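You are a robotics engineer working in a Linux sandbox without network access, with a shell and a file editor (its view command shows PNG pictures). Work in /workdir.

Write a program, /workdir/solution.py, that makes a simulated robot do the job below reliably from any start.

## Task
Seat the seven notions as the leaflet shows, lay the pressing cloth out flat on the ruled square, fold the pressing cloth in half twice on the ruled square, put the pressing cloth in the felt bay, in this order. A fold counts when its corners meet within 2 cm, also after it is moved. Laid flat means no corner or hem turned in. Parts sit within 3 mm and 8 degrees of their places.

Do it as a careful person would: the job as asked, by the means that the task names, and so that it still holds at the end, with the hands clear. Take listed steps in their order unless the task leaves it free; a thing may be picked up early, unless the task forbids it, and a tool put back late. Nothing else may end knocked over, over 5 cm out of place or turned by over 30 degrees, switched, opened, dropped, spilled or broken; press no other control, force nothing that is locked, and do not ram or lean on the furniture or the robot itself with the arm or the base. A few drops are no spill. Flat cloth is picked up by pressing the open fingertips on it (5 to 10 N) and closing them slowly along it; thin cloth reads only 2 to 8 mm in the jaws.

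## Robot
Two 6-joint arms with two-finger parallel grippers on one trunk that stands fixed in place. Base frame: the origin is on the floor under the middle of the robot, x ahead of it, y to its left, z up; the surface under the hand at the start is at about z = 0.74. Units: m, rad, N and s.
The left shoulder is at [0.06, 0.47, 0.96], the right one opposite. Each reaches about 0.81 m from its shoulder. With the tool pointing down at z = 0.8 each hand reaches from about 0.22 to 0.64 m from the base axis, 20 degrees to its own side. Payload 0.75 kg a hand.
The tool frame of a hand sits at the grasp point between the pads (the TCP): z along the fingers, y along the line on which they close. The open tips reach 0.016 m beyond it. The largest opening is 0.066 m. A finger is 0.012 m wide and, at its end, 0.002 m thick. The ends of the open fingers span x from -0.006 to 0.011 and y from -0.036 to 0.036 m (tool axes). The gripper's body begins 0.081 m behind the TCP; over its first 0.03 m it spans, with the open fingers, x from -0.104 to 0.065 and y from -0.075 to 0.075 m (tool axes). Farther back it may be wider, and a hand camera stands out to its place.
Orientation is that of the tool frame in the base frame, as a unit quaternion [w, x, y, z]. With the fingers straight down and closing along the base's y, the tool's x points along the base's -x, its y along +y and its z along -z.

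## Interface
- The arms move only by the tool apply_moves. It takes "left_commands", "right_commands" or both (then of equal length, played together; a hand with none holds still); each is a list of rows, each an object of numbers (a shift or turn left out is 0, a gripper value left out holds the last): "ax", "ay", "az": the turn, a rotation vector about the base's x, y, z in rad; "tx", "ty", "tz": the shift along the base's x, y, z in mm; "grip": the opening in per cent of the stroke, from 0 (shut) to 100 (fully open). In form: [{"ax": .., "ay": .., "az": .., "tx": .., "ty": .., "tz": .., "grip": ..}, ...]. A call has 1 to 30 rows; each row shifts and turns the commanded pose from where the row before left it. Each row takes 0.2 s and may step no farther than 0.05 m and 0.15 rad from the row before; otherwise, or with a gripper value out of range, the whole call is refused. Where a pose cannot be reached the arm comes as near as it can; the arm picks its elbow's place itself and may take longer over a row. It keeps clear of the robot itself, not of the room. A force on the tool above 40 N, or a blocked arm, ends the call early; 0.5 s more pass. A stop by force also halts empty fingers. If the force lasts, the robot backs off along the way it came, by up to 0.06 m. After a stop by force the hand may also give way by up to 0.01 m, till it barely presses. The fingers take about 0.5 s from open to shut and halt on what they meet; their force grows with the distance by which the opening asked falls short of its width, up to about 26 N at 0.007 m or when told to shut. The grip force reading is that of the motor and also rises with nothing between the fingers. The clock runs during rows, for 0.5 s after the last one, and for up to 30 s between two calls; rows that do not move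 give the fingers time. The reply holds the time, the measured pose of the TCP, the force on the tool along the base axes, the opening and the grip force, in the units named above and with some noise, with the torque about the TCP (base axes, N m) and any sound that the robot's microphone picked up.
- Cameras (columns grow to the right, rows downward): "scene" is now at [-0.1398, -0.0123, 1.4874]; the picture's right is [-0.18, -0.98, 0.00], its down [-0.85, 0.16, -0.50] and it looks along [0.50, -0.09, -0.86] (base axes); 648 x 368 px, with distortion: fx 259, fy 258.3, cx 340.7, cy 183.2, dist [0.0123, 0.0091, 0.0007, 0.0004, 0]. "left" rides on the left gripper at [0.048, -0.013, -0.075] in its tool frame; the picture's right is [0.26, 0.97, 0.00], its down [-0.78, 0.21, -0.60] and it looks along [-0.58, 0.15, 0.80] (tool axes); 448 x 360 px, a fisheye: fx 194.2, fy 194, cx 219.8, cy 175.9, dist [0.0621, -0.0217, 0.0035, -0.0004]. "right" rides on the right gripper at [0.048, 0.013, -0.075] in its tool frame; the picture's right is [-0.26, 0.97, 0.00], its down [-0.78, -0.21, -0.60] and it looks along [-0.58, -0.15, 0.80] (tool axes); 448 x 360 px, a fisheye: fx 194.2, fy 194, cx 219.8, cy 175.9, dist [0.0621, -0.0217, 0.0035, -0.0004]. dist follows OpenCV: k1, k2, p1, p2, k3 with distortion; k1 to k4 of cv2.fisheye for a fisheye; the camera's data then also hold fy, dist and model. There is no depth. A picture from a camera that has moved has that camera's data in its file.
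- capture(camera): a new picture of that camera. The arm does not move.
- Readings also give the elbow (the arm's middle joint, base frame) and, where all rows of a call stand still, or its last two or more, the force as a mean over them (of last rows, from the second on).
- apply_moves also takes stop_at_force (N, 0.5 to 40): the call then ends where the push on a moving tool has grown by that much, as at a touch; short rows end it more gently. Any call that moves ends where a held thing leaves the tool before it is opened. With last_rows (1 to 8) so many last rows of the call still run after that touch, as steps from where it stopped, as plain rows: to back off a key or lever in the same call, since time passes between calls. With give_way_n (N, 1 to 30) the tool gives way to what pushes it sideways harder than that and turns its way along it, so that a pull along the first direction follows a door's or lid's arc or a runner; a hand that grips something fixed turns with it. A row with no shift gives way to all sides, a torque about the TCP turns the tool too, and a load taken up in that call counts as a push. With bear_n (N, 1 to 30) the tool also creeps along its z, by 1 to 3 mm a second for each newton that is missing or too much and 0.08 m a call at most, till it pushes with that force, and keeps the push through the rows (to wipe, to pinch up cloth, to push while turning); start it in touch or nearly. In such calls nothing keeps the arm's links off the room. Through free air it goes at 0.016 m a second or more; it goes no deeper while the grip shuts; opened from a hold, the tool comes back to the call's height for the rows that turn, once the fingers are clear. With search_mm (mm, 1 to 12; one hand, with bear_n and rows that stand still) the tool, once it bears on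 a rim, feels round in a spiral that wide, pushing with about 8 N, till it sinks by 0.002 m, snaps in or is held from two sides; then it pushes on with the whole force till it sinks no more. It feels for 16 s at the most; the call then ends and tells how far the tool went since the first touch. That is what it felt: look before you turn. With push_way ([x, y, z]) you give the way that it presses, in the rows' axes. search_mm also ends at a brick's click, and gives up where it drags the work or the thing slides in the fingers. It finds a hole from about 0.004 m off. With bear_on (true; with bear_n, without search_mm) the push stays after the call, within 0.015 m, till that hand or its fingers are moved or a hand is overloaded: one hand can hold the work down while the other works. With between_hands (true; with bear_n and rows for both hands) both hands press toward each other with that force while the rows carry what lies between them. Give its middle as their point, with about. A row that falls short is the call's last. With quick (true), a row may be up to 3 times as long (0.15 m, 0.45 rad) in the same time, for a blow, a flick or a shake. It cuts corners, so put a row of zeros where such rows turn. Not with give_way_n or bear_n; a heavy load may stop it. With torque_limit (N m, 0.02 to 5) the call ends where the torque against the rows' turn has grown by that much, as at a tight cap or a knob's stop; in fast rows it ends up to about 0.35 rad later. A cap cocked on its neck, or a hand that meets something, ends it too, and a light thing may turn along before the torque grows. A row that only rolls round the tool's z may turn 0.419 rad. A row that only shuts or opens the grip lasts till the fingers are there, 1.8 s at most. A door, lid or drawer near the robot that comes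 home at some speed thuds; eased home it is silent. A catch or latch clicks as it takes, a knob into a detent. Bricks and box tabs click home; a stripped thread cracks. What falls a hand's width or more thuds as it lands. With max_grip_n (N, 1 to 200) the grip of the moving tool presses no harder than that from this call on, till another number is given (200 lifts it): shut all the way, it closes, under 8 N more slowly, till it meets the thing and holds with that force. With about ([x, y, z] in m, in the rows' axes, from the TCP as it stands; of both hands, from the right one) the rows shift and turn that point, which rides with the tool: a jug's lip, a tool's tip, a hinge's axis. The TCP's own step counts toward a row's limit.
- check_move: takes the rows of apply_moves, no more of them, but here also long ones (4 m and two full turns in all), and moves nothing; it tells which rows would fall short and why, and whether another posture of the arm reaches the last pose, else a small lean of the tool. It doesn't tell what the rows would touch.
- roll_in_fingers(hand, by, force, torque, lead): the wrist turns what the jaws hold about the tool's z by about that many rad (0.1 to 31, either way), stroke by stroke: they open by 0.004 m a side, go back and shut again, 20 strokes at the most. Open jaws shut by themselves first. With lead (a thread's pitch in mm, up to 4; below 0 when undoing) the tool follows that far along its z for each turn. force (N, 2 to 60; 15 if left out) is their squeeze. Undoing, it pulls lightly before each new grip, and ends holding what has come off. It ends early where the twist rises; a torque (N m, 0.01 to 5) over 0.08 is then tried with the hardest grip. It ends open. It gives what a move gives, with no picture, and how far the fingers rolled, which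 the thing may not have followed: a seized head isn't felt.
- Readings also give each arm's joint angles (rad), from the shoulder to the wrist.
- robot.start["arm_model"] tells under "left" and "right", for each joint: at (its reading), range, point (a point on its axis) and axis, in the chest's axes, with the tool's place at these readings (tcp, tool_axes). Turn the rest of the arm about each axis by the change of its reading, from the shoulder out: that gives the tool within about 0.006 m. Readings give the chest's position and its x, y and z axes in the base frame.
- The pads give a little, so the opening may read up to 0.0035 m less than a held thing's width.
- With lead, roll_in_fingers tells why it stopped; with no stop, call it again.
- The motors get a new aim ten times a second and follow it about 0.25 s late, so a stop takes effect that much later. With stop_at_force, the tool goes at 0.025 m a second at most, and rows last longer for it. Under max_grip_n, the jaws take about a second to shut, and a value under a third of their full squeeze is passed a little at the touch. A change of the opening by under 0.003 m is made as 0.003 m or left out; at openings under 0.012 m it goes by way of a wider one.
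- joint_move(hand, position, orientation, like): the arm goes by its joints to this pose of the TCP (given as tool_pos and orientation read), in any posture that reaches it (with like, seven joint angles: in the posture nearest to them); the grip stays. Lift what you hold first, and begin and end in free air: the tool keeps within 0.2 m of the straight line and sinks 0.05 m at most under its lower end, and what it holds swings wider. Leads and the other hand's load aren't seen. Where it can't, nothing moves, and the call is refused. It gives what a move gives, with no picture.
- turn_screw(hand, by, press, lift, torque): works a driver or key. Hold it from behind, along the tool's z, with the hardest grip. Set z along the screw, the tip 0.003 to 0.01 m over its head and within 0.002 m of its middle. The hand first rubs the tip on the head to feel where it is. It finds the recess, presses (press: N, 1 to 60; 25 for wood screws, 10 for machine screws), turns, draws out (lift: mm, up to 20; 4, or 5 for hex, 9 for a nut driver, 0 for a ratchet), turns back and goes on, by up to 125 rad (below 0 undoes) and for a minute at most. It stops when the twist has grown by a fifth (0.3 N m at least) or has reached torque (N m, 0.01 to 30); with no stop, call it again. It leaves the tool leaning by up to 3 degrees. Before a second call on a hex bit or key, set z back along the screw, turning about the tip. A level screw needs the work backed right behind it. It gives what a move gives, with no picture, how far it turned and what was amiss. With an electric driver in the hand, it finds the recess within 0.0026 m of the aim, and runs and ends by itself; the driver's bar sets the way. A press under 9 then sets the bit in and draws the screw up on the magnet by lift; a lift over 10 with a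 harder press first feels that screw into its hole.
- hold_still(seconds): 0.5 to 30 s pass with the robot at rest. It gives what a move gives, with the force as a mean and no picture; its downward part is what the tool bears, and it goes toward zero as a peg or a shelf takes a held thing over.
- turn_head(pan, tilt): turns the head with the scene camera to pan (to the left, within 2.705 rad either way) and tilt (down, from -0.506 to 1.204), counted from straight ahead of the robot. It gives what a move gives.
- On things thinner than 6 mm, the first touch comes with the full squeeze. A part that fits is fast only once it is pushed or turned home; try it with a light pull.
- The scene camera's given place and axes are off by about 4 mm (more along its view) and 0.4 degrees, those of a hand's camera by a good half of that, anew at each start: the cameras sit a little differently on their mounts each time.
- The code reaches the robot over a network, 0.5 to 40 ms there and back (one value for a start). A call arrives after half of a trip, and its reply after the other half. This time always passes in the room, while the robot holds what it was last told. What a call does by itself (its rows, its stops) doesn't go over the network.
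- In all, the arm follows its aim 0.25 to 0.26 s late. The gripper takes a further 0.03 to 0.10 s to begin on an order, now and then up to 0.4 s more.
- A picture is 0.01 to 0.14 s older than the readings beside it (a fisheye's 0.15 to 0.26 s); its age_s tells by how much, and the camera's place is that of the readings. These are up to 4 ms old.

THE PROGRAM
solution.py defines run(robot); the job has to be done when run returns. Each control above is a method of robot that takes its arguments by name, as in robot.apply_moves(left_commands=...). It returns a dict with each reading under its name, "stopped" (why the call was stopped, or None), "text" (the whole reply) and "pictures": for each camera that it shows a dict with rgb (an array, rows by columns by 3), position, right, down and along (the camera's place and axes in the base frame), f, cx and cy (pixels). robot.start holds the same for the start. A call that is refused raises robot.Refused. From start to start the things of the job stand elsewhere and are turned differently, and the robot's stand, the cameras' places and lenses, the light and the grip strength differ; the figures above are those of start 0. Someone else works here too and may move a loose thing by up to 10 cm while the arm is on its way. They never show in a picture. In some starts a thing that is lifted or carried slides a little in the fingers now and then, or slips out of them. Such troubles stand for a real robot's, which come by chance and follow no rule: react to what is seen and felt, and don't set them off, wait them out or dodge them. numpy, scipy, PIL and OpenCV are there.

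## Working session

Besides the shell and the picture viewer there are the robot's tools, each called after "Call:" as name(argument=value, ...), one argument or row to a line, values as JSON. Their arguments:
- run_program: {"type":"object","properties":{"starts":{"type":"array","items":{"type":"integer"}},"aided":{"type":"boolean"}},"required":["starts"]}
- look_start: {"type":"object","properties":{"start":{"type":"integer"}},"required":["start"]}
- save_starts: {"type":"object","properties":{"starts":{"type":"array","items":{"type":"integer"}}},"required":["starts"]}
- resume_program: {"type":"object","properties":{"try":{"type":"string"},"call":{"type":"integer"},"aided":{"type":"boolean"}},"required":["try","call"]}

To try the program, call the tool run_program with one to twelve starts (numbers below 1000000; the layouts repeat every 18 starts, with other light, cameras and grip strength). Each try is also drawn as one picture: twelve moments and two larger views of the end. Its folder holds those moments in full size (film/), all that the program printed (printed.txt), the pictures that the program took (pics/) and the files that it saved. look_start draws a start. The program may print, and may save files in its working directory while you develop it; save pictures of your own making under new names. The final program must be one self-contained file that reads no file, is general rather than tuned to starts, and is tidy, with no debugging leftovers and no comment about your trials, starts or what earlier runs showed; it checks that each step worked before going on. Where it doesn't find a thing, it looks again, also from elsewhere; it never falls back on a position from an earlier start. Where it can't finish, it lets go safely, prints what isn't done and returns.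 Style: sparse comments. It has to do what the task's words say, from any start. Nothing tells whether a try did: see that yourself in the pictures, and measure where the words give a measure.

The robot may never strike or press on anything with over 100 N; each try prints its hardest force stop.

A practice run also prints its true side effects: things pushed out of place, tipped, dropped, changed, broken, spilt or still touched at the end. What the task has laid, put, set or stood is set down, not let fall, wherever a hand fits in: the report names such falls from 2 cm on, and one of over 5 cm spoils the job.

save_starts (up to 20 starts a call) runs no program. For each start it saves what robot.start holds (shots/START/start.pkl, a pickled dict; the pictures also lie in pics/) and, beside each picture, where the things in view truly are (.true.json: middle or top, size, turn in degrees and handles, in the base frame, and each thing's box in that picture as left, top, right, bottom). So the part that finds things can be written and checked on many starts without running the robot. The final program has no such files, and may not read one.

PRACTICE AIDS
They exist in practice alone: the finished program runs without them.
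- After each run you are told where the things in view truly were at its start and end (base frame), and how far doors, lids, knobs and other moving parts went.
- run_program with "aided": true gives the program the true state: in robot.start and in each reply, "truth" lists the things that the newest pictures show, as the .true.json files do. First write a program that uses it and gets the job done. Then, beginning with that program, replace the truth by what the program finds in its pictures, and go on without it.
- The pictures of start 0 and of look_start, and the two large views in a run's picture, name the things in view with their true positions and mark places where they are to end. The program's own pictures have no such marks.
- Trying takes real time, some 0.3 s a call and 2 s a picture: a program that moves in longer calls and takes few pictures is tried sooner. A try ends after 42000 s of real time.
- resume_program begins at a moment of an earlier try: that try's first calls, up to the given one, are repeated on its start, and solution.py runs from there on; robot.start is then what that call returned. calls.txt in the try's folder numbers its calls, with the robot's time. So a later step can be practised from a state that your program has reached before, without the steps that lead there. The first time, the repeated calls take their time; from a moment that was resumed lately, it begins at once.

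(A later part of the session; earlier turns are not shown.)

Call:
resume_program(
  try="033_start3",
  call=197,
  aided=true,
)

```text
start 3: the program ran to its end; ended at 447 s after 71 calls; force stops 0; side effects: none; picture: runs/049_start3/film.png
truly, at the start (base frame, m): blue cotton reel middle [0.334, 0.115, 0.764], turned -46.0 degrees; red cotton reel middle [0.315, 0.236, 0.764], turned -20.0 degrees; black cotton reel middle [0.345, 0.179, 0.764], turned -22.0 degrees; tailors thimble middle [0.392, 0.263, 0.755], turned -48.0 degrees; round tape measure middle [0.455, 0.065, 0.751], turned -150.0 degrees; little pincushion middle [0.266, 0.125, 0.763], turned 104.0 degrees; chalk pen middle [0.252, 0.062, 0.776], turned -48.0 degrees; pressing cloth middle [0.52, 0.241, 0.756], its own corners [[0.473, 0.346, 0.741], [0.46, 0.2, 0.74], [0.578, 0.187, 0.741], [0.589, 0.336, 0.741]], 30% lying open; ruled square top [0.4, -0.18, 0.74], turned -90.0 degrees; felt bay top [0.475, -0.515, 0.748], turned -90.0 degrees; pink notions tray middle [0.312, 0.165, 0.746], turned -90.0 degrees; leaflet middle [0.701, -0.163, 0.873], turned -93.0 degrees; wooden fitting tray middle [0.41, -0.515, 0.758], turned -90.0 degrees
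truly, at the end (base frame, m): blue cotton reel middle [0.334, 0.115, 0.764], turned -46.0 degrees; red cotton reel middle [0.315, 0.236, 0.764], turned -20.0 degrees; black cotton reel middle [0.345, 0.179, 0.764], turned -22.0 degrees; tailors thimble middle [0.392, 0.263, 0.755], turned -48.0 degrees; round tape measure middle [0.439, 0.031, 0.751], turned 166.0 degrees; little pincushion middle [0.266, 0.125, 0.763], turned 104.0 degrees; chalk pen middle [0.252, 0.062, 0.776], turned -48.0 degrees; pressing cloth middle [0.395, -0.219, 0.742], its own corners [[0.555, -0.076, 0.745], [0.265, -0.066, 0.758], [0.252, -0.352, 0.741], [0.524, -0.371, 0.744]], 95% lying open; ruled square top [0.4, -0.18, 0.74], turned -90.0 degrees; felt bay top [0.475, -0.515, 0.748], turned -90.0 degrees; wooden fitting tray middle [0.41, -0.515, 0.758], turned -90.0 degrees; leaflet middle [0.701, -0.163, 0.873], turned -93.0 degrees; folded blue t-shirt middle [0.705, -0.57, 0.771], turned -89.0 degrees; folded blue t-shirt middle [0.715, -0.566, 0.75], turned -91.0 degrees; pink notions tray middle [0.312, 0.165, 0.746], turned -90.0 degrees
 [-3.  1. 11.] w 0.0017 True
-0.03 0.024 0.025
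38 pinch right [ -29. -149.    0.] yaw 0 lean 1 drift [-1. -1. 11.] w 0.002 True
0.05 0.028 0.025
51 pinch right [  51. -165.    0.] yaw 0 lean 1 drift [-2.  1.  9.] w 0.0017 True
-0.07 0.02 0.0
63 pinch right [ -69. -166.    0.] yaw 0 lean 0 drift [ 3.  2. 13.] w 0.0017 True
  return _methods._mean(a, axis=axis, dtype=dtype,
  ret = ret.dtype.type(ret / rcount)
0.01 0.012 0.025
  r = _umath_linalg.det(a, signature=signature)
olution.py", line 1132, in pinch
    r=_pinch(rig,poses,*a,**k)
  File "solution.py", line 878, in pinch
    rig.move({arm: [pose.shifted(UP * 0.03), pose] for arm, pose in above.items()}, 0.02, dict.fromkeys(poses, width))
    ~~~~~~~~^^^^^^^^^^^^^^^^^^^^^^^^^^^^^^^^^^^^^^^^^^^^^^^^^^^^^^^^^^^^^^^^^^^^^^^^^^^^^^^^^^^^^^^^^^^^^^^^^^^^^^^^^^
  File "solution.py", line 459, in move
    swing = 4 * length(route[i].twist_to(arm.between(route[i], route[i + 1], 0.25))[3:])
                       ~~~~~~~~~~~~~~~~~^^^^^^^^^^^^^^^^^^^^^^^^^^^^^^^^^^^^^^^^^^^
  File "solution.py", line 75, in twist_to
    return np.r_[other.p - self.p, turn_between(self.R, other.R)]
                                   ~~~~~~~~~~~~^^^^^^^^^^^^^^^^^
  File "solution.py", line 33, in turn_between
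    return Rotation.from_matrix(b @ a.T).as_rotvec()
           ~~~~~~~~~~~~~~~~~~~~^^^^^^^^^
  File "scipy/spatial/transform/_rotation.pyx", line 1159, in scipy.spatial.transform._rotation.Rotation.from_matrix
    u, s, vh = gufunc(a, signature=signature)
               ~~~~~~^^^^^^^^^^^^^^^^^^^^^^^^
    raise LinAlgError("SVD did not converge")
numpy.linalg.LinAlgError: SVD did not converge
```

```bash
cd /workdir; python3 hv.py 049 held;  python3 -c "
import cv2; a=cv2.imread('view/a.png'); cv2.imwrite('view/a.png',cv2.resize(a,None,fx=0.7,fy=0.7))"
```

```text
(no output)
```

View /workdir/view/a.png

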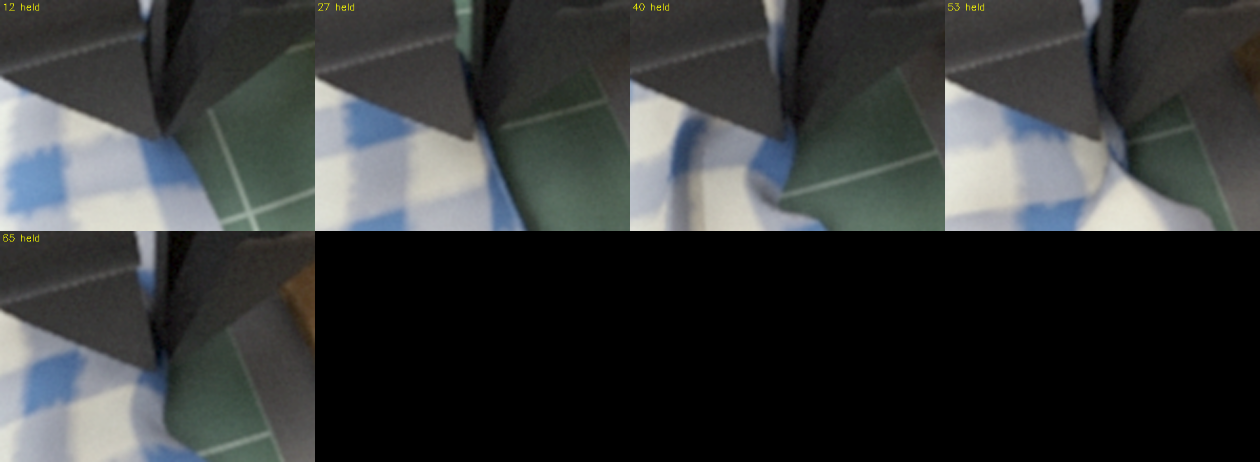

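```bash
cd /workdir; python3 - <<'P'
s=open('src/g_cloth.py').read()
a=s.index("def pinch(rig"); b=s.index("def survey")
s=s[:a]+'''def press(rig, poses, width):
    above = {arm: pose.shifted(UP * 0.008) for arm, pose in poses.items()}
    rig.move({arm: [pose.shifted(UP * 0.03), pose] for arm, pose in above.items()}, 0.02, dict.fromkeys(poses, width))
    rig.settle(above, 0.0015, 4)
    rig.play({arm: [pose.shifted(UP * z) for z in (0.005, 0.002, 0, 0, 0)] for arm, pose in poses.items()},
             loads=np.array([0, 0, 0, 3.5, 6.5]))


def shut_slowly(rig, *arms):
    if not rig.grip(dict.fromkeys(arms, 0.0), 8):
        rig.grip(dict.fromkeys(arms, 0.0), 4)


def pinch(rig, poses, width, by=0.02):
    press(rig, poses, width)
    shut_slowly(rig, *poses)
    rig.move({arm: arm.pose.shifted(UP * by) for arm in poses}, 0.008)
    return all(holds_cloth(arm) for arm in poses)


'''+s[b:]
a=s.index("    rig.pause(1.0)\n    DEV('hang')")
s=s[:a]+'''    rig.pause(1.0)
    path = [(-0.19, 0.27), (-0.1, 0.225), (0.0, 0.14), (0.1, 0.03), (0.135, 0.01)]
    return carry_hem(rig, [(way * x, z, inward) for x, z in path], 0.014)
'''
open('src/g_cloth.py','w').write(s)
s=open('src/d_cloth_sight.py').read()
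s=s.replace('''        corner = Corner(p, hems)
        depth = (self.rim - p) @ corner.inward
        depth[length(self.rim - p) > 0.07] = 1
        corner.tip = self.rim[depth < depth.min() + 0.002].mean(0)
        return corner if depth.min() < 1 else None
''','''        corner = Corner(p, hems)
        corner.tip = self.tip(corner, 0.07)
        return None if corner.tip is None else corner

    def tip(self, corner, within):
        """The outline's outermost point near a corner."""
        near = self.rim[length(self.rim - corner.p) < within]
        depth = near @ corner.inward
        return near[depth < depth.min() + 0.002].mean(0) if len(near) > 5 else None
''')
open('src/d_cloth_sight.py','w').write(s)
P
cat > src/h_fold.py <<'P'
BITE = 0.026
FOLD_OPENING = 0.042


def apart(poses, width=0.0):
    a, b = poses.values()
    return min(clearance(a, width, hand_solids(b)), clearance(b, width, hand_solids(a)))


def tips_at(points, yaws):
    """Poses with the fingertips at these points that lean just enough to reach them and to keep the hands apart."""
    for extra in np.arange(0, 0.9, 0.04):
        poses = {}
        for arm, p in points.items():
            x, y = arm.lean_to_reach(p + UP * 0.012, REACH + 0.005)
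            R = tool_axes(yaws[arm], [x - 0.25 * np.clip((0.27 - p[0]) / 0.04, 0, 1), -arm.side * max(-arm.side * y, extra)])
            poses[arm] = Pose(p - R @ [0, 0, TIP], R)
        if len(poses) < 2 or apart(poses) > 0.018:
            break
    return poses


def carry_tips(rig, stations, yaws, step=0.012):
    poses = [tips_at(points, yaws) for points in stations]
    return rig.move({arm: [station[arm] for station in poses] for arm in stations[0]}, step)


def tip_of(arm):
    return arm.pose([0, 0, TIP])


def fold_axes(arm, corner):
    """At a near corner: the way along the side hem and the way along the near hem."""
    return corner.hems[::-arm.side]


def hem_poses(corners, insets):
    """Poses in which both hands straddle the near hem, side by side."""
    for lean in np.arange(0, 0.75, 0.03):
        poses = {}
        for arm, corner in corners.items():
            ahead, across = fold_axes(arm, corner)
            poses[arm] = touching(corner.p + ahead * (BITE - FOLD_OPENING / 2) + across * insets[arm], bearing(across), lean)
        if apart(poses, FOLD_OPENING) > 0.025 and all(arm.reaches(pose) for arm, pose in poses.items()):
            break
    return poses


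def peel(rig, first, second, yaws):
    """With one hand holding the hem, curls it up against the other's pressing finger, which then shuts on it."""
    pin = tip_of(second)
    span = tip_of(first) - pin
    ahead = np.cross(unit(span), UP) * first.side
    stations = [{first: pin + (1 - 0.02 * t) * (span * np.cos(0.62 * t) + length(span) * np.sin(0.62 * t) * (0.63 * ahead + 0.77 * UP)),
                 second: pin} for t in (0.2, 0.5, 0.75, 1)]
    rig.move({first: [tips_at(station, yaws)[first] for station in stations]}, 0.01)
    shut_slowly(rig, second)


def fold(rig, corners, insets, first):
    """Folds the near hem onto the far one; False if the cloth was not held throughout."""
    near, far = dict(zip(rig.arms, corners[:2])), dict(zip(rig.arms, corners[:1:-1]))
    hover(rig, hem_poses(near, insets))
    for arm, corner in near.items():
        tip = ClothMap(look_on_mat(rig, arm), rig.mat, 0.001).tip(corner, 0.04)
        if tip is not None and corner.short < 0.009:
            near[arm] = Corner(tip - 0.002 * corner.inward, corner.hems)
    poses = hem_poses(near, insets)
    yaws = {arm: yaw_and_lean(pose.R)[0] for arm, pose in poses.items()}
    press(rig, poses, FOLD_OPENING)
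    shut_slowly(rig, first)
    peel(rig, first, rig.left if first is rig.right else rig.right, yaws)
    starts = {arm: at_height(pose([0, 0, TIP]), TABLE) for arm, pose in poses.items()}

    def stations(*marks):
        ends = {}
        for arm, corner in far.items():
            across, back = corner.hems[::-arm.side]
            ends[arm] = corner.p + back * (BITE - 0.004) + across * insets[arm]
        return [{arm: starts[arm] + (ends[arm] - starts[arm]) * t + UP * z for arm in rig.arms} for t, z in marks]

    carry_tips(rig, stations((0.4, 0.11)), yaws)
    if not all(holds_cloth(arm) for arm in rig.arms):
        return False
    for marks in ([(0.55, 0.115), (0.75, 0.075), (0.88, 0.045)], [(1, 0.02)], [(1, 0.011)]):
        carry_tips(rig, stations(*marks), yaws)
        if marks[-1][1] > 0.015:
            for arm, corner in far.items():
                tip = ClothMap(look_on_mat(rig, arm), rig.mat, 0.001).tip(corner, 0.045)
                if tip is not None:
                    far[arm] = Corner(tip - 0.002 * corner.inward, corner.hems)
    rig.settle(tips_at(stations((1, 0.011))[0], yaws), 0.0015, 3)
    held = all(holds_cloth(arm) for arm in rig.arms)
    rig.let_go(rig.arms, 0.03)
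    lift(rig, *rig.arms)
    return held


def turn_strip(rig, corners, goal):
    """Turns the once folded cloth a quarter turn under two fingertips, so that its fold lies on the left."""
    centre = np.mean([corner.p for corner in corners], 0)
    angle = wrap(bearing(rig.mat.R[:, 0]) - bearing(corners[0].p + corners[3].p - corners[1].p - corners[2].p))
    paths = {}
    for arm, corner, middle in zip(rig.arms, corners, (0.6, 0.2)):
        spot = corner.p + np.array([0.04, 0.035]) @ fold_axes(arm, corner)
        paths[arm] = [fingertip(arm, centre + (goal - centre) * min(1, 1.6 * t) + turn(UP * angle * t) @ (spot - centre) * (1 + 0.02 * min(1, 4 * t)),
                                arm.outward(spot) + angle * (t - middle)) for t in np.linspace(0, 1, 28)]
    hover(rig, {arm: path[0] for arm, path in paths.items()})
    press(rig, {arm: path[0] for arm, path in paths.items()}, 0.0)
    rig.play(paths, loads=6.0)
    lift(rig, *rig.arms)
P
python3 - <<'P'
s=open('/workdir/src/g_cloth.py').read()
s=s.replace('def fingertip(arm, p):','def fingertip(arm, p, yaw=None):').replace("    R = tool_axes(arm.outward(p), lean)\n    return Pose(p - R @ [0.001","    R = tool_axes(arm.outward(p) if yaw is None else yaw, lean)\n    return Pose(p - R @ [0.001")
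open('/workdir/src/g_cloth.py','w').write(s)
P
cat >> common.py <<'P'
WATCH=set()
def watch(name,cams=''):
    f=globals()[name]
    def g(*a,**k):
        r=f(*a,**k); DEV('mid '+name,cams)
        print('      tips',[(1e3*RIG.mat.local(tip_of(x))).round().astype(int).tolist() for x in RIG.arms]); return r
    globals()[name]=g
_tip=ClothMap.tip
def loud_tips():
    def t(s,c,w):
        r=_tip(s,c,w)
        if s.view.fisheye: print('   tip',None if r is None else (1e3*s.mat.local(r)[:2]).round().tolist(),s.view.sure)
        return r
    ClothMap.tip=t
def gaps(rig):
    C=own(rig); print('gaps',{f'{i}{j}':(round(1e3*length((C[i]-C[j])[:2])),round(1e3*length(C[i]-C[j]))) for i,j in itertools.combinations(range(4),2) if length(C[i]-C[j])<0.12})
P
cat > e36.py <<'P'
def body(robot):
    rig,L,R=resume(robot); m=rig.mat
    watch('peel'); watch('carry_tips'); loud_tips()
    C=survey(rig).sheet(); print(fold(rig,C,{L:0.014,R:0.014},L))
    C=survey(rig).sheet(); DEV('laid'); gaps(rig); mark(rig,'folded')
    turn_strip(rig,C,m([0.005,0.07,0]))
    C=survey(rig).sheet(); DEV('laid'); gaps(rig); mark(rig,'turned')
    print(fold(rig,C,{L:0.012,R:0.026},L))
    closeup(rig,R,own(rig,0),'folded')
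    C=survey(rig).sheet(); DEV('laid'); gaps(rig); mark(rig,'folded')
P
./x.sh e36.py 033
```

```text
(no output)
```

Call:
resume_program(
  try="033_start3",
  call=197,
  aided=true,
)

```text
start 3: the program ran to its end; ended at 384 s after 35 calls; force stops 0; side effects: none; picture: runs/050_start3/film.png
truly, at the start (base frame, m): blue cotton reel middle [0.334, 0.115, 0.764], turned -46.0 degrees; red cotton reel middle [0.315, 0.236, 0.764], turned -20.0 degrees; black cotton reel middle [0.345, 0.179, 0.764], turned -22.0 degrees; tailors thimble middle [0.392, 0.263, 0.755], turned -48.0 degrees; round tape measure middle [0.455, 0.065, 0.751], turned -150.0 degrees; little pincushion middle [0.266, 0.125, 0.763], turned 104.0 degrees; chalk pen middle [0.252, 0.062, 0.776], turned -48.0 degrees; pressing cloth middle [0.52, 0.241, 0.756], its own corners [[0.473, 0.346, 0.741], [0.46, 0.2, 0.74], [0.578, 0.187, 0.741], [0.589, 0.336, 0.741]], 30% lying open; ruled square top [0.4, -0.18, 0.74], turned -90.0 degrees; felt bay top [0.475, -0.515, 0.748], turned -90.0 degrees; pink notions tray middle [0.312, 0.165, 0.746], turned -90.0 degrees; leaflet middle [0.701, -0.163, 0.873], turned -93.0 degrees; wooden fitting tray middle [0.41, -0.515, 0.758], turned -90.0 degrees
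truly, at the end (base frame, m): blue cotton reel middle [0.335, 0.118, 0.764], turned -46.0 degrees; red cotton reel middle [0.315, 0.239, 0.764], turned -20.0 degrees; black cotton reel middle [0.345, 0.182, 0.764], turned -21.0 degrees; tailors thimble middle [0.392, 0.267, 0.755], turned -48.0 degrees; round tape measure middle [0.508, 0.042, 0.751], turned -160.0 degrees; little pincushion middle [0.267, 0.127, 0.763], turned 104.0 degrees; chalk pen middle [0.254, 0.064, 0.776], turned -48.0 degrees; pressing cloth middle [0.412, -0.088, 0.744], its own corners [[0.591, -0.187, 0.745], [0.499, -0.002, 0.766], [0.261, 0.031, 0.741], [0.299, -0.256, 0.741]], 86% lying open; ruled square top [0.4, -0.18, 0.74], turned -90.0 degrees; felt bay top [0.475, -0.515, 0.748], turned -90.0 degrees; wooden fitting tray middle [0.41, -0.515, 0.758], turned -90.0 degrees; pink notions tray middle [0.313, 0.168, 0.746], turned -89.0 degrees
   tip [-135.0, 156.0] False
   tip [-164.0, -122.0] False
   [call 9 stop] None ["right hand out of reach, approached as far as the arm can: row 5 (row 5: the arm would meet the robot's body; short by 0.011 m and 0.0 rad)"]
   [call 14 stop] None ["right hand out of reach, approached as far as the arm can: row 2 (row 2: the arm would meet the robot's body; short by 0.004 m and 0.0 rad)"]
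18 mid peel [[145, 147, 6], [-138, 162, 15], [-165, -123, 1], [132, -150, 1]] 0.96 0.755 [0.0, 0.0]
      tips [[-51, 93, 107], [-158, -108, 7]]
20 mid carry_tips [[145, 147, 6], [-138, 162, 15], [-165, -123, 1], [132, -150, 1]] 0.96 0.755 [0.0, 0.0]
      tips [[-37, 139, 118], [-55, -118, 106]]
False
24 laid [[145, 147, 6], [-138, 162, 15], [-165, -123, 1], [132, -150, 1]] 0.96 0.755 [0.0, 0.0]
gaps {}
== call 24 t 358.9 folded
35 laid [[191, -7, 5], [99, 178, 26], [-139, 211, 1], [-101, -76, 1]] 0.86 0.776 [0.0, 0.0]
gaps {}
== call 35 t 384.2 turned
Traceback (most recent call last):
  File "solution.py", line 1223, in devrun
    try: body(SPY)
         ~~~~^^^^^
  File "solution.py", line 1311, in body
    print(fold(rig,C,{L:0.012,R:0.026},L))
          ~~~~^^^^^^^^^^^^^^^^^^^^^^^^^^^
  File "solution.py", line 1135, in fold
    near, far = dict(zip(rig.arms, corners[:2])), dict(zip(rig.arms, corners[:1:-1]))
                                   ~~~~~~~^^^^
TypeError: 'NoneType' object is not subscriptable
```

```bash
cd /workdir; ./both.sh 050; cat runs/050*/printed.txt
```

```text
   tip [-135.0, 156.0] False
   tip [-164.0, -122.0] False
   [call 9 stop] None ["right hand out of reach, approached as far as the arm can: row 5 (row 5: the arm would meet the robot's body; short by 0.011 m and 0.0 rad)"]
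   [call 14 stop] None ["right hand out of reach, approached as far as the arm can: row 2 (row 2: the arm would meet the robot's body; short by 0.004 m and 0.0 rad)"]
18 mid peel [[145, 147, 6], [-138, 162, 15], [-165, -123, 1], [132, -150, 1]] 0.96 0.755 [0.0, 0.0]
      tips [[-51, 93, 107], [-158, -108, 7]]
20 mid carry_tips [[145, 147, 6], [-138, 162, 15], [-165, -123, 1], [132, -150, 1]] 0.96 0.755 [0.0, 0.0]
      tips [[-37, 139, 118], [-55, -118, 106]]
False
24 laid [[145, 147, 6], [-138, 162, 15], [-165, -123, 1], [132, -150, 1]] 0.96 0.755 [0.0, 0.0]
gaps {}
== call 24 t 358.9 folded
35 laid [[191, -7, 5], [99, 178, 26], [-139, 211, 1], [-101, -76, 1]] 0.86 0.776 [0.0, 0.0]
gaps {}
== call 35 t 384.2 turned
Traceback (most recent call last):
  File "solution.py", line 1223, in devrun
    try: body(SPY)
         ~~~~^^^^^
  File "solution.py", line 1311, in body
    print(fold(rig,C,{L:0.012,R:0.026},L))
          ~~~~^^^^^^^^^^^^^^^^^^^^^^^^^^^
  File "solution.py", line 1135, in fold
    near, far = dict(zip(rig.arms, corners[:2])), dict(zip(rig.arms, corners[:1:-1]))
                                   ~~~~~~~^^^^
TypeError: 'NoneType' object is not subscriptable
```

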